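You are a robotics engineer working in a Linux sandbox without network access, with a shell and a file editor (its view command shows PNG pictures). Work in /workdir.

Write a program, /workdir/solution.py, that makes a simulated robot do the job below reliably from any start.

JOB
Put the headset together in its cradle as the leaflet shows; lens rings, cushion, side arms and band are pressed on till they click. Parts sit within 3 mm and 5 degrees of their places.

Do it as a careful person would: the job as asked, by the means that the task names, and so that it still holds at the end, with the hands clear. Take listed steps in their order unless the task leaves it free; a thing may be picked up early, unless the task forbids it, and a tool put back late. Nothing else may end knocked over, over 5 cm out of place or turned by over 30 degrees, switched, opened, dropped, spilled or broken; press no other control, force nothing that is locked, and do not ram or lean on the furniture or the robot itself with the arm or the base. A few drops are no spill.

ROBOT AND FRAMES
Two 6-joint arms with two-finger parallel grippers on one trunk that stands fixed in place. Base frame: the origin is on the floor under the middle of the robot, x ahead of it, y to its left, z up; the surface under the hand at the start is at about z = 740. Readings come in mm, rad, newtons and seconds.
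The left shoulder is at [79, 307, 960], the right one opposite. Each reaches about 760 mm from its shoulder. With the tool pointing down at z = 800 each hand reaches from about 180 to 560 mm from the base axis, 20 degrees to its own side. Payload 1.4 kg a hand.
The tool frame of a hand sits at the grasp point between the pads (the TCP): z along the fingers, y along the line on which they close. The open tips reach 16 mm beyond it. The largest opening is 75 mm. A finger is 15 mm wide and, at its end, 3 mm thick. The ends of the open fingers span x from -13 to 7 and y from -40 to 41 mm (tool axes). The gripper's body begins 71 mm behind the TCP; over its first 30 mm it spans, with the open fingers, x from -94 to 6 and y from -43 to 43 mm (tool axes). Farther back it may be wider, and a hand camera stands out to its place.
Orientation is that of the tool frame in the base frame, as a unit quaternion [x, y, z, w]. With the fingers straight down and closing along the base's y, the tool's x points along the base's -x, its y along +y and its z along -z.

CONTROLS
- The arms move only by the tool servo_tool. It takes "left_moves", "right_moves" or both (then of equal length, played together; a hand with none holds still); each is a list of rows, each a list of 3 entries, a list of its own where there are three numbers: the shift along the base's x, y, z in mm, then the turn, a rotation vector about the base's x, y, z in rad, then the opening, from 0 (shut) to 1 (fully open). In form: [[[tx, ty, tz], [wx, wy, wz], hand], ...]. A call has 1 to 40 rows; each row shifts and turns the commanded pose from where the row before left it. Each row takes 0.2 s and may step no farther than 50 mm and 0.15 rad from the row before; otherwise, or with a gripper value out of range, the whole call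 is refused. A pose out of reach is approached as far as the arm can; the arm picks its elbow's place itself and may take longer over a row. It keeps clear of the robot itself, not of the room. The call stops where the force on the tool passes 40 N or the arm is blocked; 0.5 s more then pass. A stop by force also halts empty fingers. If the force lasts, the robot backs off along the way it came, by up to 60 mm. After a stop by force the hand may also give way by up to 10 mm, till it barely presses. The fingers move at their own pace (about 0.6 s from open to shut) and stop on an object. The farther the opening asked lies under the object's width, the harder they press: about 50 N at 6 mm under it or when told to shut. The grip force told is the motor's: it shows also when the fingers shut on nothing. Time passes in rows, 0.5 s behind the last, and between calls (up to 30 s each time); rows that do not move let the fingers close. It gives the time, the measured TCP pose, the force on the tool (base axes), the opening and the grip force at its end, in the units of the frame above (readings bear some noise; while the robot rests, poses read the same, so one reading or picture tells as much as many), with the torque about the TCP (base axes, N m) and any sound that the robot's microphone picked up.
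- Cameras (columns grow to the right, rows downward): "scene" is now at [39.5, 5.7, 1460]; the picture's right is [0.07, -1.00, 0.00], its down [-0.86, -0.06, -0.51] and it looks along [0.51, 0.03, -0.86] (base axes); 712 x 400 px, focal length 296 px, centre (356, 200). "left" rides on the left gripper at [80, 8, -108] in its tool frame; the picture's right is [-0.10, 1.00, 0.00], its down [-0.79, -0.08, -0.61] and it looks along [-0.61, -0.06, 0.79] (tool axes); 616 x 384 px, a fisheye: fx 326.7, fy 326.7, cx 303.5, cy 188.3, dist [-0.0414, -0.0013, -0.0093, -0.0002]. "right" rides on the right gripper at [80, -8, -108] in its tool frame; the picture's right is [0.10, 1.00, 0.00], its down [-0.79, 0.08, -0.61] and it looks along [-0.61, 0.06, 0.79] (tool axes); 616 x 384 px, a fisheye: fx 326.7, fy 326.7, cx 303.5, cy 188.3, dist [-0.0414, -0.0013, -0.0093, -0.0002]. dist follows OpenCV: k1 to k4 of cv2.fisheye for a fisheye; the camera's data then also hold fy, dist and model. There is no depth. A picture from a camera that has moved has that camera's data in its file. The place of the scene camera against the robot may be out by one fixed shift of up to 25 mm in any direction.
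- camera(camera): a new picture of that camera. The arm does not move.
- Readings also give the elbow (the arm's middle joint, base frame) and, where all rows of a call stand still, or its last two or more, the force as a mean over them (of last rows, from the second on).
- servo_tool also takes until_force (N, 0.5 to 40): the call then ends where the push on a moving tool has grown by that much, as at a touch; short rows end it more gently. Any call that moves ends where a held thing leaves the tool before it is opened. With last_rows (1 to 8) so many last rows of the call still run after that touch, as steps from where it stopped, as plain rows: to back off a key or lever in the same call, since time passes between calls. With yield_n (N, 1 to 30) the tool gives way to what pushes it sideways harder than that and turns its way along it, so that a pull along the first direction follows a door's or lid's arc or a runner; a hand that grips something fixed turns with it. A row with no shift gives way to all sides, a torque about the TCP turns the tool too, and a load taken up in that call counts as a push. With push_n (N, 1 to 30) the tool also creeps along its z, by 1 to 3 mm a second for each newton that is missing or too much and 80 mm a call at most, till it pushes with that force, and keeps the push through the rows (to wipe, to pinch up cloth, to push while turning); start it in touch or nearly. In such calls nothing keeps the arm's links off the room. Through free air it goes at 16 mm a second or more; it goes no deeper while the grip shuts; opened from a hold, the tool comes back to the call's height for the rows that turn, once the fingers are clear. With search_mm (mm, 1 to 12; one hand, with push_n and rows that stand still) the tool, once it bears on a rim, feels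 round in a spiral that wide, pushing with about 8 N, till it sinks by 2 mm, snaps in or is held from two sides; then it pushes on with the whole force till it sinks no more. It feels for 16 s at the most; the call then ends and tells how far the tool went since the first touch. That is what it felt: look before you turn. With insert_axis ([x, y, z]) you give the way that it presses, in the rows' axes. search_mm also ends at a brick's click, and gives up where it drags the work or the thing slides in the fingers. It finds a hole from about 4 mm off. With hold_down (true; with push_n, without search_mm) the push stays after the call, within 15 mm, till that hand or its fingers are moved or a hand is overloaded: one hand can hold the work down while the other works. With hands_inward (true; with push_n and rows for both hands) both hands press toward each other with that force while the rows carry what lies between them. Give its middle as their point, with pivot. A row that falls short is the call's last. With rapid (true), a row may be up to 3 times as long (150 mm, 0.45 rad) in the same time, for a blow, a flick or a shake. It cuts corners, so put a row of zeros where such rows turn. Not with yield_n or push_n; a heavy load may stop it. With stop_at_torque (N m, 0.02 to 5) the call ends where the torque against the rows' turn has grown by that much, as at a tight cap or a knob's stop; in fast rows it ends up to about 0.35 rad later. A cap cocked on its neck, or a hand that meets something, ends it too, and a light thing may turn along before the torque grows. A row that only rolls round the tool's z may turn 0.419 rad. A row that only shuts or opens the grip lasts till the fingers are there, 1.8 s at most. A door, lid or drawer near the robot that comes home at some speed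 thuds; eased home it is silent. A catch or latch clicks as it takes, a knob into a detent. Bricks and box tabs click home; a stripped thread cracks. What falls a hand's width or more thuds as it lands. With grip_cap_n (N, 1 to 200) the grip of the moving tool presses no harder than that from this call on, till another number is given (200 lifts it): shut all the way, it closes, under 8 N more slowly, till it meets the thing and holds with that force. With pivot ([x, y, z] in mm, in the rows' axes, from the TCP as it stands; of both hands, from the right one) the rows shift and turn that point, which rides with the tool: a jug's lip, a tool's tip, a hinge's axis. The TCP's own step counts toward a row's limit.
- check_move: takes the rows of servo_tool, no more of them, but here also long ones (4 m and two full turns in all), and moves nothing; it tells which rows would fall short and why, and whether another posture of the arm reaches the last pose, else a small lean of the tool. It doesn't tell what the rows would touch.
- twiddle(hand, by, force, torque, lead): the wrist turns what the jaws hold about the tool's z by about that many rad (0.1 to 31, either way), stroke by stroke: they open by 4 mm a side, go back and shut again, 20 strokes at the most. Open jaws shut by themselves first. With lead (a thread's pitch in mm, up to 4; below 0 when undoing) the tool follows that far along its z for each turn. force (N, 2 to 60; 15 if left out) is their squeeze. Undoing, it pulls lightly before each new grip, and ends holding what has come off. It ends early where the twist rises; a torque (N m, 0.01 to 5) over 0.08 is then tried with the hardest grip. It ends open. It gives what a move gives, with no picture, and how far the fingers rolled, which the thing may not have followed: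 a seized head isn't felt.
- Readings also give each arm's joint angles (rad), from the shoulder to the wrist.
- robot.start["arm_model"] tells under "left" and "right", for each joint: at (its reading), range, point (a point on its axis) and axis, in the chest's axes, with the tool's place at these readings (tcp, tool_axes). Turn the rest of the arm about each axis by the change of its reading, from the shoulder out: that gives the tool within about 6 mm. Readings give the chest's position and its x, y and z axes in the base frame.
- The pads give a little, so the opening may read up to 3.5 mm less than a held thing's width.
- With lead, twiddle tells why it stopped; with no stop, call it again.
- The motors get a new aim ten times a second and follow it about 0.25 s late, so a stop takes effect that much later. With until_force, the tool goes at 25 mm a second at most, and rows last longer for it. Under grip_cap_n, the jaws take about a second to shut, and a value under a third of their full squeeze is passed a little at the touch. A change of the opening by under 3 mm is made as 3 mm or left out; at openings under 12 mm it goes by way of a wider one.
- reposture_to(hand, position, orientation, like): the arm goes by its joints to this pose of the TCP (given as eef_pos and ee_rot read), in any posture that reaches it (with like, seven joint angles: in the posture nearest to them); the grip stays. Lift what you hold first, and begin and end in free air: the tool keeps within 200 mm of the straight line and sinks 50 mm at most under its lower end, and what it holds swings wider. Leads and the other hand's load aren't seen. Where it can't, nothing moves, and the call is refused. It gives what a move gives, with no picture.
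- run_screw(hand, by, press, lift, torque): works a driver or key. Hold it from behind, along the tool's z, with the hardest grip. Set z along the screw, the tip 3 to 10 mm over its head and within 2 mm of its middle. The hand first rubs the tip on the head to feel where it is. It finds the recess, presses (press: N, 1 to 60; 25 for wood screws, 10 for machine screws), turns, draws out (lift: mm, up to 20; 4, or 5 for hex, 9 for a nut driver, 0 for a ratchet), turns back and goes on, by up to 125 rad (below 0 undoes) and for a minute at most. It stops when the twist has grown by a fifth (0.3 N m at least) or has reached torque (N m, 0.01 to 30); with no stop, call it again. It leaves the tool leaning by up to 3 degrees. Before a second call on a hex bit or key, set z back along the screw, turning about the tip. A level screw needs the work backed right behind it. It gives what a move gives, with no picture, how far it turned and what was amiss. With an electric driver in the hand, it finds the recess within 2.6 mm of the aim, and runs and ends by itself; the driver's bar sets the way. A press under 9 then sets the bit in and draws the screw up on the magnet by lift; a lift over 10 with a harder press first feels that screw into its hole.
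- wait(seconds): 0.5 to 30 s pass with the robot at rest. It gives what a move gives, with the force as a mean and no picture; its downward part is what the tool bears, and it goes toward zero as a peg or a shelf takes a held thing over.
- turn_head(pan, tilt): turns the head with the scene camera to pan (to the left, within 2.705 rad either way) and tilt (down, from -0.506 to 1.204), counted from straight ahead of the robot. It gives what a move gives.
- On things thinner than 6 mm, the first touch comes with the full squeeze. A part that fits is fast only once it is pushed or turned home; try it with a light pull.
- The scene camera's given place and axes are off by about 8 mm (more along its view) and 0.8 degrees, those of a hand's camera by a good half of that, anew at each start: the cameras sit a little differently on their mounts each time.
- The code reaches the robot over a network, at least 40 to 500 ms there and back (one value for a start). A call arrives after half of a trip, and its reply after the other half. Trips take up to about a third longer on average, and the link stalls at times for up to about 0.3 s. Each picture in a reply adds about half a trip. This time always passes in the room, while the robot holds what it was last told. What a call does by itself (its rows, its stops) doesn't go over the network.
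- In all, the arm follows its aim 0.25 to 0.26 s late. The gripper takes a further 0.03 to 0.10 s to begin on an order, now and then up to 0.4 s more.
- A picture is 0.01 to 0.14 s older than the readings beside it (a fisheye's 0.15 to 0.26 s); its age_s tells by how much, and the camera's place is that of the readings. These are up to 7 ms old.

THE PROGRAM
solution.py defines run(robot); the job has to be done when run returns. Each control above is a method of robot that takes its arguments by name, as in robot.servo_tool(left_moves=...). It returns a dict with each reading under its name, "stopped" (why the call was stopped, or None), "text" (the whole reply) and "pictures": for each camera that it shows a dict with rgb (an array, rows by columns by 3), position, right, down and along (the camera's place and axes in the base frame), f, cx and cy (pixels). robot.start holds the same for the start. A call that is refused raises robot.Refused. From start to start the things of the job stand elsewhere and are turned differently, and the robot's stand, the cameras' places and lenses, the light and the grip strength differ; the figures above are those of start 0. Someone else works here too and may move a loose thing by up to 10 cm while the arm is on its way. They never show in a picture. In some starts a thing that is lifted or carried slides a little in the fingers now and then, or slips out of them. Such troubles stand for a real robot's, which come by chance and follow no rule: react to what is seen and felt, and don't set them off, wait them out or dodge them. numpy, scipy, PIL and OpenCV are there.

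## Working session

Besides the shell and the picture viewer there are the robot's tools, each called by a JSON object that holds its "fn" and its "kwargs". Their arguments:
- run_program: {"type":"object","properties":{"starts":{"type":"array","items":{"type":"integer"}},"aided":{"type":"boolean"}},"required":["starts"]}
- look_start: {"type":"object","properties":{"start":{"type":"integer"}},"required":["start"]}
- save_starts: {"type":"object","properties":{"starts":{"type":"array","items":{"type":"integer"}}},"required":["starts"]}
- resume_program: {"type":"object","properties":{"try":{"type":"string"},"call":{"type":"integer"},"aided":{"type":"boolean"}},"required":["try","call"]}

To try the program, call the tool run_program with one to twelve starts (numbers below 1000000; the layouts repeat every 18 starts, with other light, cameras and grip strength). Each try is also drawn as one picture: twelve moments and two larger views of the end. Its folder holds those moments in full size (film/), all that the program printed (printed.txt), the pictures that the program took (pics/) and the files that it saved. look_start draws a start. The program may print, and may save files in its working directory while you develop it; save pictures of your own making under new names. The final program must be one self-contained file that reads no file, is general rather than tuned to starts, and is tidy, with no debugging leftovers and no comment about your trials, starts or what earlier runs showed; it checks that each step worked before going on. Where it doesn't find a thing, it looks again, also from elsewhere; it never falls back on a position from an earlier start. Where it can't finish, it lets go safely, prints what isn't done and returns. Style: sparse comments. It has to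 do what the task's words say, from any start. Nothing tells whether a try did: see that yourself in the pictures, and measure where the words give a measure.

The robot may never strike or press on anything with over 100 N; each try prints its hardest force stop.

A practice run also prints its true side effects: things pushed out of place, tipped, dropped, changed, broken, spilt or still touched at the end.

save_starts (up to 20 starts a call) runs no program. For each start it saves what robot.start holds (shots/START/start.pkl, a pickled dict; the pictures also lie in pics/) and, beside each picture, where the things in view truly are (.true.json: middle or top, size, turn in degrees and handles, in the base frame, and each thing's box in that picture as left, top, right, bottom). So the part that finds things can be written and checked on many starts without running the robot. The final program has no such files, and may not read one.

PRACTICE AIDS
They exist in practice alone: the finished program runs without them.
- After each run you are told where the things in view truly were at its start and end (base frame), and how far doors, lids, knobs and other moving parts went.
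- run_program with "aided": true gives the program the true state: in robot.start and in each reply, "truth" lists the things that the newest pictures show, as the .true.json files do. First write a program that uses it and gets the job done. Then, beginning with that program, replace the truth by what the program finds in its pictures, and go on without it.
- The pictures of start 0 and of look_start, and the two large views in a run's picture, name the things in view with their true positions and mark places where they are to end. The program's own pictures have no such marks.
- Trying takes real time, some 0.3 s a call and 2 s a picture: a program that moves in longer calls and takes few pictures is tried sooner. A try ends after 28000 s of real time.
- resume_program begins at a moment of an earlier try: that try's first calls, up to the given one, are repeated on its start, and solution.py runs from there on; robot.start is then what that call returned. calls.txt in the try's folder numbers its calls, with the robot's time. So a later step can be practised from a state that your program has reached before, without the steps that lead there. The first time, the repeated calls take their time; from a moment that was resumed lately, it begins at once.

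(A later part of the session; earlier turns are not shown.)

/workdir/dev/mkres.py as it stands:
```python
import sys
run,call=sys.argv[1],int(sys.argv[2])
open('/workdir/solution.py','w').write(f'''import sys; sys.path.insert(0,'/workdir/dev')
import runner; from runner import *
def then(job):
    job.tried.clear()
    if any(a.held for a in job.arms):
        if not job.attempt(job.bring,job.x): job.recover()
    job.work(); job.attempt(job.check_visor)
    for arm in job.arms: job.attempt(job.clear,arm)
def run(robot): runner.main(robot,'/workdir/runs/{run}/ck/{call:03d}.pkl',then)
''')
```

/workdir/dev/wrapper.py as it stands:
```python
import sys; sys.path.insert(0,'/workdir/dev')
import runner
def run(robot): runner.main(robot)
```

```bash
cd /workdir && W=200 ./nv 048_start141 0 | head -30; grep -v settle runs/046_start141/notes.txt | sed -n '/^\[199\] == check/,/^\[212\]/p' | cut -c1-200
```

```text
[202] refound band [0.1 3.5 -1.2]
[202] band right 7.38 55 0 direct
[205] close 0.94
[208] width 38.60 39 [0.7 0.6 1.5 -0.5 -1.1 0 ]
[210] lookouts 0 [] []
[211] seen [-0.2 -7.1 41.5 -4 -0 0.4] 0.85/116 blur 2.68 [-0.2 0.2 0.2 -0.4 -0.1 -0.7]
[216] seen [0.8 -2 35.5 -0.9 -0.2 -0.2] 0.88/121 blur 1.96 [-0 0 0.2 -0.1 -0.2 0 ]
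[219] before [0.8 -0.3 31.6 -0 0.1 -0 ]
[222] seen [0 -0.4 17.1 -0.4 0.2 -0.1] 0.87/120 blur 1.80 [0.1 -0 -0.1 0 -0 -0 ]
[222] lean 10.75 2 [0 -0.4 17.1 -0.4 0.2 -0.1] [-0.2, 1.0, -0.5]
[222] lean 10.75 2 [0 -0.4 17.1 -0.4 0.2 -0.1] [-0.2, 1.0, -0.5]
[223] lean 0 2 [0 -1.6 5.6 -0.8 0.6 0.3] [0.4, 2.5, 0.0]
[223] lean 0 2 [0 -1.6 5.6 -0.8 0.6 0.3] [0.4, 2.5, 0.0]
[225] seen [0.5 -0 1.3 0 -0.5 -0.1] 0.74/117 blur 1.55 [0.1 0 0.4 -0.4 0 -0.1]
[225] lean 0 21 [0.5 -0 1.3 0 -0.5 -0.1] [-1.2, -0.4, 1.4]
[225] lean 0 0.50 [0.5 -0 1.3 0 -0.5 -0.1] [-1.2, -0.4, 1.4]
[226] heard snap
[227] opened [1 0.7 3.2 0.4 -0.5 0.1]
[230] visor -0 [0.6 -1 -0.8 -0.4 0.3 0.9]
[231] end 488s real, 4s cpu
[199] == checkpoint next 716s real, 59s cpu
[202]    find band 0.77 0.88 246 [ 582.4 -256.8  741.1]
[202]    find band 0.77 0.88 252 [ 582.3 -256.9  741.2]
[202]    find band 0.67 0.27 274 [ 588.2 -237.6  739.5]
[202]    find band 0.67 0.38 268 [ 587.4 -241.9  738.8]
[202]    find band 0.67 0.37 218 [ 593.1 -247.3  738.8]
[202]    find band 0.67 0.42 221 [ 587.2 -247.9  739.4]
[202]   refound band [-1.1  4.3 -2.1]
[202]   study {} [-0.3  0.8  1.5  0.3 -0.2 -0. ]
[202] band right 5.03 27 0.00 direct
[205]   study {} [ 0.1  0.4  0.2  0.1 -0.1  0. ]
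[205]   close 0.93
[208]   at grasp [ 0.1 -0.4  0.7 -0.   0.   0.2] [-2.7, -0.6, 0.6]
[209]   width 41.60 42.60 [ 1.3 -0.3  1.4  0.  -0.2  0. ]
[210]   !! right [] stopped in row 7 (right hand): the held thing left the tool; the commanded pose is now the measured one 2.30
[210] TROUBLE the band slipped out of the fingers 
[212] == checkpoint next 745s real, 60s cpu
```

```bash
cd /workdir && python3 dev/mkres.py 046_start141 199 && cat solution.py | head -4
```

```text
import sys; sys.path.insert(0,'/workdir/dev')
import runner; from runner import *
def then(job):
    job.tried.clear()
```

{"fn": "resume_program", "kwargs": {"try": "046_start141", "call": 199}}

```text
start 141: the program ran to its end; ended at 538 s after 52 calls; force stops 0; side effects: none; picture: runs/049_start141/film.png
truly, at the start (base frame, mm): spacer frame middle [370.0, 372.0, 746.0], turned -175.0 degrees; lens ring middle [333.0, 193.0, 747.0], turned 153.0 degrees; side arm middle [496.0, -71.0, 807.0], turned 12.0 degrees; lens ring middle [365.0, -26.0, 747.0], turned 84.0 degrees; side arm middle [540.0, -62.0, 807.0], turned 12.0 degrees; face cushion middle [396.0, 540.0, 754.0], turned -139.0 degrees; battery band middle [560.0, -268.0, 798.0], turned 149.0 degrees; headset visor middle [500.0, 170.0, 783.0], turned -90.0 degrees; slotted block middle [518.0, -66.0, 752.0], turned 12.0 degrees; band rest middle [529.0, -192.0, 751.0], turned 2.0 degrees; leaflet middle [714.0, 165.0, 873.0], turned -83.0 degrees
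truly, at the end (base frame, mm): spacer frame middle [499.0, 168.0, 800.0], turned -90.0 degrees; lens ring middle [509.0, 137.0, 802.0], turned -177.0 degrees; side arm middle [499.0, 263.0, 832.0], turned 91.0 degrees; lens ring middle [509.0, 201.0, 802.0], turned 83.0 degrees; side arm middle [499.0, 75.0, 832.0], turned 90.0 degrees; face cushion middle [499.0, 169.0, 820.0], turned -90.0 degrees; battery band middle [499.0, 169.0, 919.0], turned -90.0 degrees
```

```bash
cd /workdir && W=200 ./nv 049_start141 0 | head -12
```

```text
[202] refound band [0.2 3.7 -1.2]
[202] band right 5 27 0 direct
[205] close 0.94
[209] width 41.60 42.60 [2.2 0.6 1.7 -0 -0.3 0.3]
[211] lookouts 36 [2 19 0 31] [15.3 15.7 15.8 15.9]
[212] watching [-227.7 -125.8 169.9]
[214] hunt band [[0.11, 82.46], [0.2, 207.63]] 39.70 53.50
[214] seen [-1.7 2.9 42 1.6 2.8 -0 ] 0.81/88 0.75/171 blur 1.99 [1.5 0.8 6 -0.3 -1.6 0.3]
[221] seen [0.1 -2.2 32.6 0 0.4 -0.1] 0.82/89 0.80/218 blur 1.47 [-0.1 0.1 0.1 -0.1 -0.1 0.1]
[224] before [-0.1 -0.9 30.5 -0.1 0.3 -0.2]
[228] seen [1.8 0.9 26.2 0.4 -0.6 0.1] 0.81/88 0.80/223 blur 1.66 [-0.1 -0.1 0.1 0 -0 -0 ]
[229] -- again
```

```bash
cd /workdir && cp dev/wrapper.py solution.py
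```

```text
(no output)
```

{"fn": "run_program", "kwargs": {"starts": [160,161,162,163,164,165,166,167,168,169,170,171]}}

```text
start 160: the program ran to its end; ended at 596 s after 263 calls; force stops 0; side effects: none; picture: runs/050_start160/film.png
truly, at the start (base frame, mm): spacer frame middle [459.0, 261.0, 746.0], turned -20.0 degrees; lens ring middle [347.0, -26.0, 747.0], turned 130.0 degrees; side arm middle [400.0, -197.0, 807.0], turned -15.0 degrees; lens ring middle [539.0, -96.0, 747.0], turned -40.0 degrees; side arm middle [443.0, -208.0, 807.0], turned -15.0 degrees; face cushion middle [512.0, 427.0, 754.0], turned -27.0 degrees; battery band middle [511.0, -400.0, 798.0], turned -130.0 degrees; slotted block middle [422.0, -203.0, 752.0], turned -15.0 degrees; band rest middle [480.0, -305.0, 751.0], turned 0.0 degrees; headset visor middle [500.0, 70.0, 783.0], turned -90.0 degrees
truly, at the end (base frame, mm): spacer frame middle [499.0, 69.0, 800.0], turned -90.0 degrees; lens ring middle [509.0, 101.0, 802.0], turned 129.0 degrees; side arm middle [500.0, 163.0, 832.0], turned -90.0 degrees; lens ring middle [509.0, 37.0, 802.0], turned -24.0 degrees; side arm middle [499.0, -25.0, 832.0], turned -89.0 degrees; face cushion middle [499.0, 69.0, 820.0], turned -90.0 degrees; battery band middle [499.0, 69.0, 919.0], turned -90.0 degrees
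the lens ring is no longer where it was
The headset is together in its cradle.

start 161: the program ran to its end; ended at 580 s after 260 calls; force stops 0; side effects: none; picture: runs/050_start161/film.png
truly, at the start (base frame, mm): spacer frame middle [369.0, 193.0, 746.0], turned 83.0 degrees; lens ring middle [354.0, -97.0, 747.0], turned 66.0 degrees; side arm middle [471.0, -132.0, 807.0], turned 21.0 degrees; lens ring middle [603.0, -77.0, 747.0], turned 2.0 degrees; side arm middle [513.0, -116.0, 807.0], turned 21.0 degrees; face cushion middle [467.0, 413.0, 754.0], turned 14.0 degrees; battery band middle [394.0, -383.0, 794.0], turned -171.0 degrees; band rest middle [396.0, -325.0, 751.0], turned 26.0 degrees; slotted block middle [492.0, -124.0, 752.0], turned 21.0 degrees; headset visor middle [500.0, 70.0, 783.0], turned -90.0 degrees
truly, at the end (base frame, mm): spacer frame middle [499.0, 68.0, 800.0], turned -90.0 degrees; lens ring middle [509.0, 101.0, 802.0], turned 66.0 degrees; side arm middle [499.0, 163.0, 832.0], turned 91.0 degrees; lens ring middle [509.0, 37.0, 802.0], turned -15.0 degrees; side arm middle [499.0, -25.0, 832.0], turned 90.0 degrees; face cushion middle [499.0, 69.0, 820.0], turned -90.0 degrees; battery band middle [499.0, 69.0, 919.0], turned -90.0 degrees
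the spacer is no longer where it was
The headset is together in its cradle.

start 162: the program ran to its end; ended at 682 s after 273 calls; force stops 0; side effects: none; picture: runs/050_start162/film.png
truly, at the start (base frame, mm): spacer frame middle [436.0, 202.0, 746.0], turned 10.0 degrees; lens ring middle [386.0, -210.0, 747.0], turned 65.0 degrees; side arm middle [475.0, -214.0, 807.0], turned 24.0 degrees; lens ring middle [607.0, -246.0, 747.0], turned 18.0 degrees; side arm middle [516.0, -196.0, 807.0], turned 24.0 degrees; face cushion middle [434.0, 383.0, 754.0], turned 141.0 degrees; battery band middle [618.0, -498.0, 794.0], turned 72.0 degrees; headset visor middle [500.0, -30.0, 783.0], turned -90.0 degrees; slotted block middle [496.0, -205.0, 752.0], turned 24.0 degrees; band rest middle [608.0, -432.0, 751.0], turned -28.0 degrees
truly, at the end (base frame, mm): spacer frame middle [499.0, -30.0, 800.0], turned -90.0 degrees; lens ring middle [509.0, -62.0, 802.0], turned 33.0 degrees; side arm middle [499.0, 64.0, 832.0], turned 89.0 degrees; lens ring middle [509.0, 2.0, 802.0], turned 47.0 degrees; side arm middle [499.0, -124.0, 832.0], turned 91.0 degrees; face cushion middle [499.0, -30.0, 820.0], turned -90.0 degrees; battery band middle [499.0, -30.0, 919.0], turned 90.0 degrees
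The headset is together in its cradle.

start 163: the program ran to its end; ended at 663 s after 284 calls; force stops 0; side effects: none; picture: runs/050_start163/film.png
truly, at the start (base frame, mm): spacer frame middle [351.0, -53.0, 746.0], turned -92.0 degrees; lens ring middle [621.0, -135.0, 747.0], turned -32.0 degrees; side arm middle [460.0, -229.0, 807.0], turned 12.0 degrees; lens ring middle [355.0, -296.0, 747.0], turned -76.0 degrees; side arm middle [504.0, -219.0, 807.0], turned 12.0 degrees; face cushion middle [455.0, 264.0, 754.0], turned -122.0 degrees; battery band middle [437.0, -428.0, 798.0], turned 29.0 degrees; slotted block middle [482.0, -224.0, 752.0], turned 12.0 degrees; band rest middle [523.0, -415.0, 751.0], turned 8.0 degrees
truly, at the end (base frame, mm): spacer frame middle [499.0, -31.0, 800.0], turned -90.0 degrees; lens ring middle [509.0, 1.0, 802.0], turned -1.0 degrees; side arm middle [499.0, -125.0, 832.0], turned 90.0 degrees; lens ring middle [509.0, -63.0, 802.0], turned -90.0 degrees; side arm middle [499.0, 63.0, 832.0], turned 89.0 degrees; face cushion middle [499.0, -31.0, 820.0], turned -90.0 degrees; battery band middle [499.0, -31.0, 919.0], turned 90.0 degrees
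the cushion is no longer where it was
the cushion did not click
The headset is together in its cradle.

start 164: the program ran to its end; ended at 639 s after 269 calls; force stops 0; side effects: none; picture: runs/050_start164/film.png
truly, at the start (base frame, mm): spacer frame middle [568.0, 189.0, 746.0], turned -175.0 degrees; lens ring middle [360.0, 39.0, 747.0], turned 110.0 degrees; side arm middle [358.0, -235.0, 807.0], turned 23.0 degrees; lens ring middle [561.0, -260.0, 747.0], turned -85.0 degrees; side arm middle [400.0, -217.0, 807.0], turned 23.0 degrees; face cushion middle [572.0, 365.0, 754.0], turned -1.0 degrees; battery band middle [511.0, -438.0, 794.0], turned 88.0 degrees; slotted block middle [379.0, -226.0, 752.0], turned 23.0 degrees; band rest middle [540.0, -377.0, 751.0], turned 20.0 degrees; headset visor middle [500.0, 20.0, 783.0], turned -90.0 degrees
truly, at the end (base frame, mm): spacer frame middle [499.0, 19.0, 800.0], turned -90.0 degrees; lens ring middle [509.0, 51.0, 802.0], turned 108.0 degrees; side arm middle [499.0, 113.0, 832.0], turned 89.0 degrees; lens ring middle [509.0, -13.0, 802.0], turned -55.0 degrees; side arm middle [499.0, -75.0, 832.0], turned 90.0 degrees; face cushion middle [499.0, 19.0, 820.0], turned -90.0 degrees; battery band middle [499.0, 19.0, 919.0], turned -90.0 degrees
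the cushion is no longer where it was
the cushion did not click
The headset is together in its cradle.

start 165: the program ran to its end; ended at 615 s after 249 calls; force stops 0; side effects: none; picture: runs/050_start165/film.png
truly, at the start (base frame, mm): spacer frame middle [377.0, 256.0, 746.0], turned 10.0 degrees; lens ring middle [360.0, 43.0, 747.0], turned -122.0 degrees; side arm middle [482.0, -81.0, 807.0], turned 1.0 degrees; lens ring middle [353.0, -172.0, 747.0], turned 175.0 degrees; side arm middle [527.0, -80.0, 807.0], turned 1.0 degrees; face cushion middle [398.0, 457.0, 754.0], turned 59.0 degrees; battery band middle [596.0, -338.0, 794.0], turned 83.0 degrees; slotted block middle [505.0, -81.0, 752.0], turned 1.0 degrees; band rest middle [512.0, -286.0, 751.0], turned -1.0 degrees; headset visor middle [500.0, 70.0, 783.0], turned -90.0 degrees
truly, at the end (base frame, mm): spacer frame middle [499.0, 69.0, 800.0], turned -91.0 degrees; lens ring middle [510.0, 101.0, 802.0], turned -136.0 degrees; side arm middle [500.0, 163.0, 832.0], turned -92.0 degrees; lens ring middle [509.0, 37.0, 802.0], turned -102.0 degrees; side arm middle [499.0, -25.0, 832.0], turned 89.0 degrees; face cushion middle [499.0, 69.0, 820.0], turned -91.0 degrees; battery band middle [499.0, 69.0, 919.0], turned 89.0 degrees
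the lens ring is no longer where it was
The headset is together in its cradle.

start 166: the program ran to its end; ended at 557 s after 248 calls; force stops 0; side effects: none; picture: runs/050_start166/film.png
truly, at the start (base frame, mm): spacer frame middle [383.0, 305.0, 746.0], turned -161.0 degrees; lens ring middle [384.0, 25.0, 747.0], turned 126.0 degrees; side arm middle [470.0, -130.0, 807.0], turned -40.0 degrees; lens ring middle [643.0, -197.0, 747.0], turned 0.0 degrees; side arm middle [505.0, -158.0, 807.0], turned -40.0 degrees; face cushion middle [517.0, 444.0, 754.0], turned 1.0 degrees; battery band middle [602.0, -368.0, 798.0], turned 173.0 degrees; band rest middle [570.0, -348.0, 751.0], turned 17.0 degrees
truly, at the end (base frame, mm): spacer frame middle [499.0, 70.0, 800.0], turned -91.0 degrees; lens ring middle [510.0, 101.0, 802.0], turned 94.0 degrees; side arm middle [500.0, 163.0, 832.0], turned -91.0 degrees; lens ring middle [509.0, 37.0, 802.0], turned 37.0 degrees; side arm middle [499.0, -25.0, 832.0], turned -90.0 degrees; face cushion middle [500.0, 69.0, 820.0], turned -90.0 degrees; battery band middle [500.0, 69.0, 919.0], turned -90.0 degrees
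the lens ring is no longer where it was
The headset is together in its cradle.

start 167: the program ran to its end; ended at 568 s after 265 calls; force stops 0; side effects: none; picture: runs/050_start167/film.png
truly, at the start (base frame, mm): spacer frame middle [357.0, 230.0, 746.0], turned -83.0 degrees; lens ring middle [403.0, -11.0, 747.0], turned 5.0 degrees; side arm middle [462.0, -159.0, 807.0], turned -1.0 degrees; lens ring middle [518.0, -25.0, 747.0], turned 179.0 degrees; side arm middle [507.0, -159.0, 807.0], turned -1.0 degrees; face cushion middle [396.0, 526.0, 754.0], turned 90.0 degrees; battery band middle [433.0, -320.0, 798.0], turned -148.0 degrees; band rest middle [461.0, -265.0, 751.0], turned 10.0 degrees; slotted block middle [485.0, -159.0, 752.0], turned -1.0 degrees; headset visor middle [500.0, 120.0, 783.0], turned -90.0 degrees
truly, at the end (base frame, mm): spacer frame middle [499.0, 119.0, 800.0], turned -90.0 degrees; lens ring middle [509.0, 151.0, 802.0], turned 35.0 degrees; side arm middle [499.0, 213.0, 832.0], turned 90.0 degrees; lens ring middle [509.0, 87.0, 802.0], turned 179.0 degrees; side arm middle [499.0, 25.0, 832.0], turned 89.0 degrees; face cushion middle [499.0, 119.0, 820.0], turned -90.0 degrees; battery band middle [499.0, 119.0, 919.0], turned -90.0 degrees
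the lens ring is no longer where it was
The headset is together in its cradle.

start 168: the program ran to its end; ended at 612 s after 281 calls; force stops 0; side effects: none; picture: runs/050_start168/film.png
truly, at the start (base frame, mm): spacer frame middle [474.0, 222.0, 746.0], turned -4.0 degrees; lens ring middle [303.0, -174.0, 747.0], turned 89.0 degrees; side arm middle [474.0, -168.0, 807.0], turned 31.0 degrees; lens ring middle [399.0, 57.0, 747.0], turned 131.0 degrees; side arm middle [513.0, -145.0, 807.0], turned 31.0 degrees; face cushion middle [398.0, 390.0, 754.0], turned -111.0 degrees; battery band middle [459.0, -422.0, 798.0], turned -29.0 degrees; band rest middle [392.0, -365.0, 751.0], turned 2.0 degrees; headset visor middle [500.0, 20.0, 783.0], turned -90.0 degrees; slotted block middle [494.0, -156.0, 752.0], turned 31.0 degrees
truly, at the end (base frame, mm): spacer frame middle [499.0, 19.0, 800.0], turned -90.0 degrees; lens ring middle [509.0, -13.0, 802.0], turned 120.0 degrees; side arm middle [499.0, 113.0, 832.0], turned 90.0 degrees; lens ring middle [509.0, 51.0, 802.0], turned 83.0 degrees; side arm middle [499.0, -75.0, 832.0], turned 91.0 degrees; face cushion middle [499.0, 19.0, 820.0], turned -90.0 degrees; battery band middle [499.0, 19.0, 919.0], turned 90.0 degrees; band rest middle [392.0, -365.0, 751.0], turned 2.0 degrees
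the lens ring is no longer where it was
the cushion did not click
The headset is together in its cradle.

start 169: the program ran to its end; ended at 549 s after 265 calls; force stops 0; side effects: none; picture: runs/050_start169/film.png
truly, at the start (base frame, mm): spacer frame middle [459.0, 309.0, 746.0], turned 1.0 degrees; lens ring middle [369.0, -2.0, 747.0], turned 7.0 degrees; side arm middle [576.0, -66.0, 807.0], turned 13.0 degrees; lens ring middle [502.0, -26.0, 747.0], turned -97.0 degrees; side arm middle [620.0, -56.0, 807.0], turned 13.0 degrees; face cushion middle [401.0, 487.0, 754.0], turned 8.0 degrees; battery band middle [382.0, -346.0, 798.0], turned -146.0 degrees; headset visor middle [500.0, 120.0, 783.0], turned -90.0 degrees; band rest middle [402.0, -290.0, 751.0], turned 8.0 degrees; slotted block middle [598.0, -61.0, 752.0], turned 13.0 degrees; leaflet middle [703.0, 239.0, 873.0], turned -95.0 degrees
truly, at the end (base frame, mm): spacer frame middle [500.0, 119.0, 800.0], turned -91.0 degrees; lens ring middle [510.0, 151.0, 802.0], turned 7.0 degrees; side arm middle [501.0, 213.0, 832.0], turned -93.0 degrees; lens ring middle [509.0, 87.0, 802.0], turned -98.0 degrees; side arm middle [498.0, 25.0, 832.0], turned 88.0 degrees; face cushion middle [500.0, 119.0, 820.0], turned -91.0 degrees; battery band middle [500.0, 119.0, 919.0], turned -91.0 degrees
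the spacer is no longer where it was
The headset is together in its cradle.

start 170: the program ran to its end; ended at 780 s after 305 calls; force stops 0; side effects: none; picture: runs/050_start170/film.png
truly, at the start (base frame, mm): spacer frame middle [610.0, 219.0, 746.0], turned -2.0 degrees; lens ring middle [360.0, 84.0, 747.0], turned 128.0 degrees; side arm middle [397.0, -192.0, 807.0], turned -16.0 degrees; lens ring middle [404.0, 5.0, 747.0], turned -84.0 degrees; side arm middle [441.0, -205.0, 807.0], turned -16.0 degrees; face cushion middle [598.0, 448.0, 754.0], turned -5.0 degrees; battery band middle [508.0, -394.0, 798.0], turned -7.0 degrees; slotted block middle [419.0, -198.0, 752.0], turned -16.0 degrees; band rest middle [564.0, -393.0, 751.0], turned -20.0 degrees; headset visor middle [550.0, 20.0, 783.0], turned -90.0 degrees
truly, at the end (base frame, mm): spacer frame middle [549.0, 18.0, 800.0], turned -90.0 degrees; lens ring middle [559.0, 51.0, 802.0], turned 157.0 degrees; side arm middle [549.0, 113.0, 832.0], turned 89.0 degrees; lens ring middle [559.0, -13.0, 802.0], turned -71.0 degrees; side arm middle [549.0, -75.0, 832.0], turned -89.0 degrees; face cushion middle [549.0, 19.0, 820.0], turned -90.0 degrees; battery band middle [549.0, 19.0, 919.0], turned 90.0 degrees
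the cushion did not click
the band slipped out of the fingers
The headset is together in its cradle.

start 171: the program ran to its end; ended at 624 s after 270 calls; force stops 0; side effects: none; picture: runs/050_start171/film.png
truly, at the start (base frame, mm): spacer frame middle [345.0, 161.0, 746.0], turned 166.0 degrees; lens ring middle [600.0, -138.0, 747.0], turned 68.0 degrees; side arm middle [562.0, -4.0, 807.0], turned 18.0 degrees; lens ring middle [481.0, -16.0, 747.0], turned -97.0 degrees; side arm middle [605.0, 9.0, 807.0], turned 18.0 degrees; face cushion middle [381.0, 583.0, 754.0], turned -76.0 degrees; battery band middle [442.0, -251.0, 798.0], turned -15.0 degrees; headset visor middle [500.0, 170.0, 783.0], turned -90.0 degrees; band rest middle [507.0, -249.0, 751.0], turned -5.0 degrees; slotted block middle [584.0, 2.0, 752.0], turned 18.0 degrees; leaflet middle [681.0, 294.0, 873.0], turned -88.0 degrees
truly, at the end (base frame, mm): spacer frame middle [500.0, 169.0, 800.0], turned -91.0 degrees; lens ring middle [509.0, 137.0, 802.0], turned 110.0 degrees; side arm middle [501.0, 263.0, 832.0], turned -92.0 degrees; lens ring middle [510.0, 201.0, 802.0], turned -143.0 degrees; side arm middle [499.0, 75.0, 832.0], turned 88.0 degrees; face cushion middle [500.0, 169.0, 820.0], turned -91.0 degrees; battery band middle [500.0, 169.0, 919.0], turned 89.0 degrees
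The headset is together in its cradle.
```

```bash
cd /workdir && python3 dev/sm.py 050 2>&1 | cut -c1-330
```

```text
160: |24 leR15 <27 the lens ring is no longer where it was > moved95 |30 leR14 s |63 leL12 s |91 spL1 |127 cuL1 s |155 siL62 s |191 siR24 s |225 baR27 s END263
161: |24 leR16 s |52 leL12 s |83 spL16 <86 the spacer is no longer where it was > moved74 |88 spL98 |122 cuL0 s |154 siL23 s |192 siR62 s |223 baR27 s END260
162: |24 leR14 s |53 leR12 s |83 spL3 |121 cuL16~ |138 cuL3 s |166 siR24 s |196 siR61 a s |238 baR90k s END273
163: |24 leR15 s |55 leR12 s |81 spR26 |115 cuL3 <118 the cushion is no longer where it was > moved72 |120 cuL6 <149 the cushion did not click > s |181 siR61 s |218 siR22 s |251 baR26 s END284
164: |24 leR13 s |49 leL12 s |74 spL26 |106 cuL1 <109 the cushion is no longer where it was > moved51 |111 cuL4 <140 the cushion did not click > s |173 siR22 s |201 siL25 s |234 baR26 s END269
165: |24 leL14 <27 the lens ring is no longer where it was > moved87 |30 leR14 s |57 leL12 s |83 spL1 |117 cuL0 s |149 siL62 s |180 siR62 s |212 baR100 s END249
166: |24 leR15 <27 the lens ring is no longer where it was > moved100 |31 leR15 s |58 leL12 s |86 spL25 |120 cuL1 s |150 siR24 s |182 siL62 s |211 baR27 s END248
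167: |24 leL13 s |52 leL12 <55 the lens ring is no longer where it was > moved55 |57 leL9 s |87 spL1 a |129 cuL0 s |160 siL24 s |197 siR63 s |228 baR27 s END265
168: |24 leR13 <27 the lens ring is no longer where it was > moved67 |30 leL15 s |57 leL13 s |86 spL2 |118 cuL1 <147 the cushion did not click > s |176 siL25 s |216 siR61 s |248 baR26 s END281
169: |24 leL11 s |52 leR16 s |79 spL1 <82 the spacer is no longer where it was > moved94 |84 spL98 |121 cuL0 s |151 siL63 a s |197 siR63 s |227 baR27 s END265
170: |24 leL14 s |52 leR15 s |79 spL102 a |124 cuL5 <150 the cushion did not click > s |183 siL27 s |214 siR23 s |244 baR27 !d <256 the band slipped out of the fingers > F0.90 [ 529 -415 797] [ 0. -0. 1.] False |270 baR27 s END305
171: |24 leL14 s |52 leR17 a a s |107 spL24 |138 cuL0 s |166 siL61 s !r |196 siR63 s |230 baR28 s END270
```

```bash
cd /workdir && grep -v settle runs/050_start170/notes.txt | sed -n '/^\[244\] band/,/^\[258\]/p' | cut -c1-200; sed -n 250,258p runs/050_start170/calls.txt; echo; W=170 ./nv 050_start171 50 'hunt' | head -34
```

```text
[244] band right 4.40 27 0.00 direct
[247]   study {} [-0.3 -0.5  0.5  0.2 -0.1 -0. ]
[247]   close 0.88
[253]   at grasp [ 1.1 -0.6  1.5  0.1 -0.4 -0.1] [1.5, -0.9, -0.1]
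[254]   width 41.50 42.60 [ 1.   0.1  1.   0.1 -0.3  0. ]
[255] == checkpoint held 885s real, 59s cpu
[256]   !! right [] stopped in row 4 (right hand): the held thing left the tool; the commanded pose is now the measured one 0.00
[256] TROUBLE the band slipped out of the fingers 
[258] == checkpoint next 890s real, 59s cpu
250 621.8 s servo_tool
251 623.0 s servo_tool
252 624.2 s servo_tool
253 625.4 s servo_tool
254 627.3 s servo_tool
255 629.7 s servo_tool
256 631.5 s servo_tool
257 633.1 s servo_tool
258 636.1 s servo_tool

[52] find lens ring 0.80 0.93 90 [593.5 -147.8 736.1]
[52] find lens ring 0.80 0.92 93 [593.8 -147.1 735.3]
[52] find lens ring 0.56 0.04 105 [588.9 -109.9 739.8]
[52] find lens ring 0.56 0.05 111 [591.7 -111.2 738.2]
[52] refound lens ring [3.1 -2.6 -3.8]
[52] study {cradle: 0.97/104, visor: 0.86/110, side a: 0.89/63} [-1.9 4.2 3.6 0.4 0.1 0.1]
[52] lens ring right 6.67 17 0 direct
[55] study {cradle: 0.76/45, side a: 0.75/86} [-3.2 0.1 2.5 0.2 -0.3 0.1]
[55] close 0.94
[55] settle [2.2 1.4 -0.7] [1.3 -0.6 -1.4 1.1 -0.6 0.3]
[56] settle [2.1 1 1.1] [1.3 -0.1 -4.1 1 -0.6 0.3]
[57] settle [-0.6 -0.5 0.3] [1.3 -0 -2.8 0.1 -1.2 0.3]
[58] settle [1.2 0.8 -3.4] [1.3 0.6 -5.6 1.7 -1.2 0.3]
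[59] settle [-0.2 0.2 0 ] [1.3 0.7 -6.7 3.8 -0.2 0.3]
[59] at grasp [0.1 -0.2 -0 0.1 -0.1 -0.3] [-2.1, -0.7, 0.9]
[60] width 45.60 46.80 [2.4 0.8 1.6 0.2 -0.3 -0.2]
[61] == checkpoint held 222s real, 26s cpu
[62] lookouts 33 [5 18 7 14] [-3.5 -3.5 -3.3 -3.1]
[63] watching [-125.3 233.6 165.2]
[65] study {cradle: 0.96/121 0.96/151, visor: 0.86/291 0.87/461, side a: 0/0 0.98/47, lens r: 0.60/49 0.93/38} [1.5 -2.3 -1.7 -0.2 0.2 -0.1] [-1.2 1.6 1.2 0 -0.3 0.5]
[65] seen [1.5 -1.3 32.6 -0.6 0.6 0.4] 0.60/49 0.93/38 blur 0.62 [-2.2 0.3 -1.4 -0.1 0.6 -0.1]
[65] settle [-1.5 1.3 -2.6] [0.3 0.5 1.6 -1.7 -1.1 -0.1]
[66] settle [0.5 1.6 3.2] [1.1 -1.3 1.5 -2.9 -1.4 1.9]
[67] settle [-0.8 2.1 1.9] [1.1 -2.2 1.5 -3.8 -1.4 2.3]
[68] settle [-1 -0.2 -0.7] [1.8 -3.2 1.5 -5 -1.4 2.3]
[70] study {cradle: 0.97/156 0.93/151, visor: 0.81/284 0.88/427, side a: 0/0 0.97/31, lens r: 0.63/40 0.89/34} [0.1 -0.5 -1.2 -0.2 0 -0.1] [0 -0.2 -0.1 -0 0.1 -0 ]
[70] seen [1 -0.4 14.9 -0.2 0.5 -0.1] 0.63/40 0.86/34 blur 0.67 [0.2 0.1 0 -0.1 0.3 0.2]
[70] settle [-1 0.4 -1.9] [1.8 -3.2 1.5 -5 -1.4 2.3]
[71] settle [-2.5 -0.3 -0.5] [2.9 -4.3 2.9 -2.3 -2 1.9]
[72] settle [4.2 1.8 3.4] [2.3 -4.2 0 -6.3 -2 1.9]
[73] settle [-0.8 -0.4 -0.3] [2.3 -4.2 0.6 -5.3 -2.5 1.9]
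[73] before [0.8 0.4 13.3 0.1 -0.1 0.1]
[77] study {cradle: 0.96/153 0.95/150, visor: 0.81/251 0.85/404, side a: 0/0 0.91/30, lens r: 0.56/40 0.90/40} [0.3 0.7 1.9 0.1 -0.2 0.1] [-0.3 -0.3 -0.1 -0 0 -0 ]
[77] seen [3.7 4.3 10 1.1 -0.9 0.3] 0.56/40 0.90/40 blur 0.68 [0.1 0 -0 -0.2 0.4 0.1]
```

{"fn": "run_program", "kwargs": {"starts": [70002,70003,70004,70005,70006,70007,420014,420015,420016,420017,420018,420019]}}

```text
start 70002: the program ran to its end; ended at 609 s after 266 calls; force stops 0; side effects: none; picture: runs/051_start70002/film.png
truly, at the start (base frame, mm): spacer frame middle [436.0, 202.0, 746.0], turned 10.0 degrees; lens ring middle [386.0, -210.0, 747.0], turned 65.0 degrees; side arm middle [475.0, -214.0, 807.0], turned 24.0 degrees; lens ring middle [607.0, -246.0, 747.0], turned 18.0 degrees; side arm middle [516.0, -196.0, 807.0], turned 24.0 degrees; face cushion middle [434.0, 383.0, 754.0], turned 141.0 degrees; battery band middle [618.0, -498.0, 794.0], turned 72.0 degrees; slotted block middle [496.0, -205.0, 752.0], turned 24.0 degrees; headset visor middle [500.0, -30.0, 783.0], turned -90.0 degrees; band rest middle [608.0, -432.0, 751.0], turned -28.0 degrees
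truly, at the end (base frame, mm): spacer frame middle [499.0, -31.0, 800.0], turned -90.0 degrees; lens ring middle [509.0, -63.0, 802.0], turned 23.0 degrees; side arm middle [499.0, -125.0, 832.0], turned 91.0 degrees; lens ring middle [509.0, 1.0, 802.0], turned 48.0 degrees; side arm middle [499.0, 63.0, 832.0], turned 90.0 degrees; face cushion middle [499.0, -31.0, 820.0], turned -90.0 degrees; battery band middle [499.0, -31.0, 919.0], turned 90.0 degrees
The headset is together in its cradle.

start 70003: the program ran to its end; ended at 541 s after 240 calls; force stops 0; side effects: none; picture: runs/051_start70003/film.png
truly, at the start (base frame, mm): spacer frame middle [351.0, -53.0, 746.0], turned -92.0 degrees; lens ring middle [621.0, -136.0, 747.0], turned -32.0 degrees; side arm middle [460.0, -229.0, 807.0], turned 12.0 degrees; lens ring middle [355.0, -297.0, 747.0], turned -76.0 degrees; side arm middle [504.0, -220.0, 807.0], turned 12.0 degrees; face cushion middle [455.0, 264.0, 754.0], turned -122.0 degrees; battery band middle [437.0, -428.0, 798.0], turned 29.0 degrees; slotted block middle [482.0, -224.0, 752.0], turned 12.0 degrees; band rest middle [522.0, -415.0, 751.0], turned 8.0 degrees; headset visor middle [500.0, -30.0, 783.0], turned -90.0 degrees
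truly, at the end (base frame, mm): spacer frame middle [500.0, -31.0, 800.0], turned -90.0 degrees; lens ring middle [509.0, 1.0, 802.0], turned -3.0 degrees; side arm middle [499.0, 63.0, 832.0], turned 89.0 degrees; lens ring middle [509.0, -63.0, 802.0], turned -90.0 degrees; side arm middle [499.0, -125.0, 832.0], turned 91.0 degrees; face cushion middle [499.0, -31.0, 820.0], turned -90.0 degrees; battery band middle [499.0, -31.0, 919.0], turned 90.0 degrees
The headset is together in its cradle.

start 70004: the program ran to its end; ended at 573 s after 245 calls; force stops 0; side effects: none; picture: runs/051_start70004/film.png
truly, at the start (base frame, mm): spacer frame middle [568.0, 189.0, 746.0], turned -175.0 degrees; lens ring middle [360.0, 39.0, 747.0], turned 110.0 degrees; side arm middle [358.0, -235.0, 807.0], turned 23.0 degrees; lens ring middle [561.0, -260.0, 747.0], turned -85.0 degrees; side arm middle [400.0, -217.0, 807.0], turned 23.0 degrees; face cushion middle [572.0, 365.0, 754.0], turned -1.0 degrees; battery band middle [511.0, -438.0, 794.0], turned 88.0 degrees; slotted block middle [379.0, -226.0, 752.0], turned 23.0 degrees; band rest middle [540.0, -377.0, 751.0], turned 20.0 degrees; headset visor middle [500.0, 20.0, 783.0], turned -90.0 degrees
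truly, at the end (base frame, mm): spacer frame middle [499.0, 20.0, 800.0], turned -90.0 degrees; lens ring middle [509.0, 51.0, 802.0], turned 120.0 degrees; side arm middle [499.0, -75.0, 832.0], turned 90.0 degrees; lens ring middle [509.0, -13.0, 802.0], turned -58.0 degrees; side arm middle [499.0, 113.0, 832.0], turned 89.0 degrees; face cushion middle [499.0, 19.0, 820.0], turned -90.0 degrees; battery band middle [499.0, 19.0, 919.0], turned -90.0 degrees
The headset is together in its cradle.

start 70005: the program ran to its end; ended at 728 s after 275 calls; force stops 0; side effects: none; picture: runs/051_start70005/film.png
truly, at the start (base frame, mm): spacer frame middle [377.0, 256.0, 746.0], turned 10.0 degrees; lens ring middle [360.0, 43.0, 747.0], turned -122.0 degrees; side arm middle [482.0, -81.0, 807.0], turned 1.0 degrees; lens ring middle [353.0, -172.0, 747.0], turned 175.0 degrees; side arm middle [527.0, -80.0, 807.0], turned 1.0 degrees; face cushion middle [398.0, 457.0, 754.0], turned 59.0 degrees; battery band middle [596.0, -338.0, 794.0], turned 83.0 degrees; headset visor middle [500.0, 70.0, 783.0], turned -90.0 degrees; slotted block middle [505.0, -81.0, 752.0], turned 1.0 degrees; band rest middle [512.0, -286.0, 751.0], turned -1.0 degrees; leaflet middle [726.0, 204.0, 873.0], turned -98.0 degrees
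truly, at the end (base frame, mm): spacer frame middle [500.0, 69.0, 800.0], turned -91.0 degrees; lens ring middle [510.0, 101.0, 802.0], turned -137.0 degrees; side arm middle [501.0, 163.0, 832.0], turned -93.0 degrees; lens ring middle [509.0, 37.0, 802.0], turned -170.0 degrees; side arm middle [498.0, -25.0, 832.0], turned -91.0 degrees; face cushion middle [500.0, 69.0, 820.0], turned -91.0 degrees; battery band middle [500.0, 69.0, 919.0], turned 89.0 degrees
the cushion did not click
The headset is together in its cradle.

start 70006: the program ran to its end; ended at 626 s after 269 calls; force stops 0; side effects: none; picture: runs/051_start70006/film.png
truly, at the start (base frame, mm): spacer frame middle [383.0, 305.0, 746.0], turned -161.0 degrees; lens ring middle [384.0, 25.0, 747.0], turned 126.0 degrees; side arm middle [470.0, -130.0, 807.0], turned -40.0 degrees; lens ring middle [643.0, -197.0, 747.0], turned 0.0 degrees; side arm middle [505.0, -158.0, 807.0], turned -40.0 degrees; face cushion middle [517.0, 444.0, 754.0], turned 1.0 degrees; battery band middle [602.0, -368.0, 798.0], turned 173.0 degrees; headset visor middle [500.0, 70.0, 783.0], turned -90.0 degrees; slotted block middle [487.0, -144.0, 752.0], turned -40.0 degrees; band rest middle [570.0, -348.0, 751.0], turned 17.0 degrees; leaflet middle [742.0, 90.0, 873.0], turned -76.0 degrees
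truly, at the end (base frame, mm): spacer frame middle [500.0, 69.0, 800.0], turned -91.0 degrees; lens ring middle [510.0, 101.0, 802.0], turned 94.0 degrees; side arm middle [500.0, 163.0, 832.0], turned -92.0 degrees; lens ring middle [509.0, 37.0, 802.0], turned 46.0 degrees; side arm middle [499.0, -25.0, 832.0], turned -89.0 degrees; face cushion middle [500.0, 69.0, 820.0], turned -90.0 degrees; battery band middle [500.0, 69.0, 919.0], turned -91.0 degrees
the cushion did not click
the side arm is no longer where it was
The headset is together in its cradle.

start 70007: the program ran to its end; ended at 544 s after 242 calls; force stops 0; side effects: none; picture: runs/051_start70007/film.png
truly, at the start (base frame, mm): spacer frame middle [357.0, 230.0, 746.0], turned -83.0 degrees; lens ring middle [403.0, -11.0, 747.0], turned 5.0 degrees; side arm middle [462.0, -159.0, 807.0], turned -1.0 degrees; lens ring middle [518.0, -25.0, 747.0], turned 179.0 degrees; side arm middle [507.0, -159.0, 807.0], turned -1.0 degrees; face cushion middle [396.0, 526.0, 754.0], turned 90.0 degrees; battery band middle [433.0, -320.0, 798.0], turned -148.0 degrees; headset visor middle [500.0, 120.0, 783.0], turned -90.0 degrees; slotted block middle [485.0, -159.0, 752.0], turned -1.0 degrees; band rest middle [461.0, -265.0, 751.0], turned 10.0 degrees
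truly, at the end (base frame, mm): spacer frame middle [499.0, 119.0, 800.0], turned -90.0 degrees; lens ring middle [509.0, 151.0, 802.0], turned -42.0 degrees; side arm middle [499.0, 213.0, 832.0], turned -90.0 degrees; lens ring middle [509.0, 87.0, 802.0], turned 176.0 degrees; side arm middle [499.0, 25.0, 832.0], turned -90.0 degrees; face cushion middle [499.0, 119.0, 820.0], turned -90.0 degrees; battery band middle [499.0, 119.0, 919.0], turned -90.0 degrees
The headset is together in its cradle.

start 420014: the program ran to its end; ended at 526 s after 245 calls; force stops 0; side effects: none; picture: runs/051_start420014/film.png
truly, at the start (base frame, mm): spacer frame middle [568.0, 189.0, 746.0], turned -175.0 degrees; lens ring middle [360.0, 39.0, 747.0], turned 110.0 degrees; side arm middle [358.0, -235.0, 807.0], turned 23.0 degrees; lens ring middle [561.0, -260.0, 747.0], turned -85.0 degrees; side arm middle [400.0, -217.0, 807.0], turned 23.0 degrees; face cushion middle [572.0, 365.0, 754.0], turned -1.0 degrees; battery band middle [511.0, -438.0, 794.0], turned 88.0 degrees; slotted block middle [379.0, -226.0, 752.0], turned 23.0 degrees; band rest middle [540.0, -377.0, 751.0], turned 20.0 degrees; headset visor middle [500.0, 20.0, 783.0], turned -90.0 degrees
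truly, at the end (base frame, mm): spacer frame middle [499.0, 19.0, 800.0], turned -90.0 degrees; lens ring middle [509.0, 51.0, 802.0], turned 126.0 degrees; side arm middle [499.0, -75.0, 832.0], turned 90.0 degrees; lens ring middle [509.0, -13.0, 802.0], turned -55.0 degrees; side arm middle [499.0, 113.0, 832.0], turned 89.0 degrees; face cushion middle [499.0, 19.0, 820.0], turned -90.0 degrees; battery band middle [499.0, 19.0, 919.0], turned -90.0 degrees
the spacer is no longer where it was
The headset is together in its cradle.

start 420015: the program ran to its end; ended at 603 s after 238 calls; force stops 0; side effects: none; picture: runs/051_start420015/film.png
truly, at the start (base frame, mm): spacer frame middle [377.0, 256.0, 746.0], turned 10.0 degrees; lens ring middle [360.0, 43.0, 747.0], turned -122.0 degrees; side arm middle [482.0, -81.0, 807.0], turned 1.0 degrees; lens ring middle [353.0, -172.0, 747.0], turned 175.0 degrees; side arm middle [527.0, -80.0, 807.0], turned 1.0 degrees; face cushion middle [398.0, 457.0, 754.0], turned 59.0 degrees; battery band middle [596.0, -338.0, 794.0], turned 83.0 degrees; slotted block middle [505.0, -81.0, 752.0], turned 1.0 degrees; band rest middle [512.0, -286.0, 751.0], turned -1.0 degrees; headset visor middle [500.0, 70.0, 783.0], turned -90.0 degrees
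truly, at the end (base frame, mm): spacer frame middle [499.0, 69.0, 800.0], turned -90.0 degrees; lens ring middle [509.0, 101.0, 802.0], turned -123.0 degrees; side arm middle [499.0, 163.0, 832.0], turned -90.0 degrees; lens ring middle [510.0, 37.0, 802.0], turned -175.0 degrees; side arm middle [500.0, -25.0, 832.0], turned -88.0 degrees; face cushion middle [499.0, 69.0, 820.0], turned -90.0 degrees; battery band middle [499.0, 69.0, 919.0], turned 90.0 degrees
The headset is together in its cradle.

start 420016: the program ran to its end; ended at 545 s after 273 calls; force stops 0; side effects: none; picture: runs/051_start420016/film.png
truly, at the start (base frame, mm): spacer frame middle [383.0, 305.0, 746.0], turned -161.0 degrees; lens ring middle [384.0, 25.0, 747.0], turned 126.0 degrees; side arm middle [470.0, -130.0, 807.0], turned -40.0 degrees; lens ring middle [643.0, -197.0, 747.0], turned 0.0 degrees; side arm middle [505.0, -158.0, 807.0], turned -40.0 degrees; face cushion middle [517.0, 444.0, 754.0], turned 1.0 degrees; battery band middle [602.0, -368.0, 798.0], turned 173.0 degrees; headset visor middle [500.0, 70.0, 783.0], turned -90.0 degrees; slotted block middle [487.0, -144.0, 752.0], turned -40.0 degrees; band rest middle [570.0, -348.0, 751.0], turned 17.0 degrees
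truly, at the end (base frame, mm): spacer frame middle [499.0, 69.0, 800.0], turned -90.0 degrees; lens ring middle [509.0, 101.0, 802.0], turned 98.0 degrees; side arm middle [500.0, 163.0, 832.0], turned -92.0 degrees; lens ring middle [509.0, 37.0, 802.0], turned 44.0 degrees; side arm middle [499.0, -25.0, 832.0], turned -90.0 degrees; face cushion middle [499.0, 69.0, 820.0], turned -90.0 degrees; battery band middle [499.0, 69.0, 919.0], turned -90.0 degrees
the cushion did not click
The headset is together in its cradle.

start 420017: the program ran to its end; ended at 567 s after 242 calls; force stops 0; side effects: none; picture: runs/051_start420017/film.png
truly, at the start (base frame, mm): spacer frame middle [357.0, 230.0, 746.0], turned -83.0 degrees; lens ring middle [403.0, -11.0, 747.0], turned 5.0 degrees; side arm middle [462.0, -159.0, 807.0], turned -1.0 degrees; lens ring middle [518.0, -25.0, 747.0], turned 179.0 degrees; side arm middle [507.0, -159.0, 807.0], turned -1.0 degrees; face cushion middle [396.0, 526.0, 754.0], turned 90.0 degrees; battery band middle [433.0, -320.0, 798.0], turned -148.0 degrees; headset visor middle [500.0, 120.0, 783.0], turned -90.0 degrees; band rest middle [461.0, -265.0, 751.0], turned 10.0 degrees; slotted block middle [485.0, -159.0, 752.0], turned -1.0 degrees
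truly, at the end (base frame, mm): spacer frame middle [500.0, 119.0, 800.0], turned -91.0 degrees; lens ring middle [510.0, 151.0, 802.0], turned -58.0 degrees; side arm middle [501.0, 213.0, 832.0], turned 91.0 degrees; lens ring middle [509.0, 87.0, 802.0], turned 176.0 degrees; side arm middle [498.0, 25.0, 832.0], turned 90.0 degrees; face cushion middle [500.0, 119.0, 820.0], turned -91.0 degrees; battery band middle [500.0, 119.0, 919.0], turned -91.0 degrees
The headset is together in its cradle.

start 420018: the program ran to its end; ended at 538 s after 251 calls; force stops 0; side effects: none; picture: runs/051_start420018/film.png
truly, at the start (base frame, mm): spacer frame middle [474.0, 222.0, 746.0], turned -4.0 degrees; lens ring middle [303.0, -174.0, 747.0], turned 89.0 degrees; side arm middle [474.0, -168.0, 807.0], turned 31.0 degrees; lens ring middle [399.0, 57.0, 747.0], turned 131.0 degrees; side arm middle [513.0, -145.0, 807.0], turned 31.0 degrees; face cushion middle [398.0, 390.0, 754.0], turned -111.0 degrees; battery band middle [459.0, -422.0, 798.0], turned -29.0 degrees; band rest middle [392.0, -365.0, 751.0], turned 2.0 degrees; slotted block middle [494.0, -156.0, 752.0], turned 31.0 degrees; headset visor middle [500.0, 20.0, 783.0], turned -90.0 degrees
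truly, at the end (base frame, mm): spacer frame middle [499.0, 19.0, 800.0], turned -90.0 degrees; lens ring middle [510.0, -13.0, 802.0], turned 179.0 degrees; side arm middle [500.0, 113.0, 832.0], turned 90.0 degrees; lens ring middle [510.0, 51.0, 802.0], turned 72.0 degrees; side arm middle [500.0, -75.0, 832.0], turned 90.0 degrees; face cushion middle [500.0, 19.0, 820.0], turned -90.0 degrees; battery band middle [500.0, 19.0, 919.0], turned 90.0 degrees; band rest middle [392.0, -365.0, 751.0], turned 2.0 degrees
The headset is together in its cradle.

start 420019: the program ran to its end; ended at 676 s after 286 calls; force stops 0; side effects: none; picture: runs/051_start420019/film.png
truly, at the start (base frame, mm): spacer frame middle [459.0, 309.0, 746.0], turned 1.0 degrees; lens ring middle [369.0, -2.0, 747.0], turned 7.0 degrees; side arm middle [576.0, -66.0, 807.0], turned 13.0 degrees; lens ring middle [502.0, -26.0, 747.0], turned -97.0 degrees; side arm middle [620.0, -56.0, 807.0], turned 13.0 degrees; face cushion middle [401.0, 487.0, 754.0], turned 8.0 degrees; battery band middle [382.0, -346.0, 798.0], turned -146.0 degrees; band rest middle [402.0, -290.0, 751.0], turned 8.0 degrees; headset visor middle [500.0, 120.0, 783.0], turned -90.0 degrees; slotted block middle [598.0, -61.0, 752.0], turned 13.0 degrees
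truly, at the end (base frame, mm): spacer frame middle [499.0, 120.0, 800.0], turned -91.0 degrees; lens ring middle [510.0, 152.0, 802.0], turned 7.0 degrees; side arm middle [501.0, 214.0, 831.0], turned -92.0 degrees; lens ring middle [509.0, 88.0, 802.0], turned -99.0 degrees; side arm middle [499.0, 26.0, 832.0], turned 89.0 degrees; face cushion middle [500.0, 120.0, 820.0], turned -91.0 degrees; battery band middle [500.0, 120.0, 919.0], turned 89.0 degrees
the band slipped out of the fingers
The headset is together in its cradle.
```

```bash
cd /workdir && python3 dev/sm.py 051 2>&1 | cut -c1-330
```

```text
70002: |24 leR14 s |58 leR12 s |85 spL3 |121 cuL16~ |139 cuL3 s |167 siR61 s |200 siR22 s |232 baR90k s END266
70003: |24 leR15 s |54 leR12 s |83 spR26 |114 cuL3 s |141 siR61 s |172 siR61 s |202 baR26 s END240
70004: |24 leR13 s |50 leL12 s |80 spL26 |112 cuL1 s |145 siR22 s |173 siL25 s |207 baR26 s END245
70005: |26 leL14 s |53 leL12 s |78 spL1 |110 cuL0 <138 the cushion did not click > s |166 siR25 s |199 siL62 s |237 baR100 s END275
70006: |24 leR15 s |50 leL12 s |79 spL25 |112 cuL1 <138 the cushion did not click > s |168 siL62 s moved47 |197 siR24 <200 the side arm is no longer where it was > moved45 |202 siR26 s |231 baR27 s END269
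70007: |24 leL13 s |54 leL12 s |81 spL1 |110 cuL0 s |139 siR23 s |175 siL62 s |205 baR27 s END242
420014: |24 leR13 s |49 leL12 s |74 spL26 <77 the spacer is no longer where it was > moved99 |79 spL0 |113 cuL1 s |144 siR22 s |172 siL25 s |205 baR26 s END245
420015: |24 leL14 s |49 leL12 s |74 spL1 slid9mm/11d@87 |112 cuL0 s |139 siR25 s |171 siL62 s |204 baR100 s END238
420016: |24 leR15 s |56 leL12 s |85 spL25 |119 cuL1 <146 the cushion did not click > s |178 siL62 s |209 siR24 s |238 baR27 s END273
420017: |24 leL13 s |49 leL12 s |75 spL1 |110 cuL0 s |137 siL24 s |172 siR63 s |205 baR27 s END242
420018: |24 leR13 s |56 leL13 s |84 spL2 |122 cuL1 s |150 siL25 s |184 siR61 s |214 baR26 s END251
420019: |24 leL11 s |50 leR16 s |80 spL1 |111 cuL0 s |142 siL63 s pop s !r |186 siR63 a s |228 baR27 !d <237 the band slipped out of the fingers > F0.80 [ 332 -301 762] [0. 1. 0.] False |251 baR55 s END286
```

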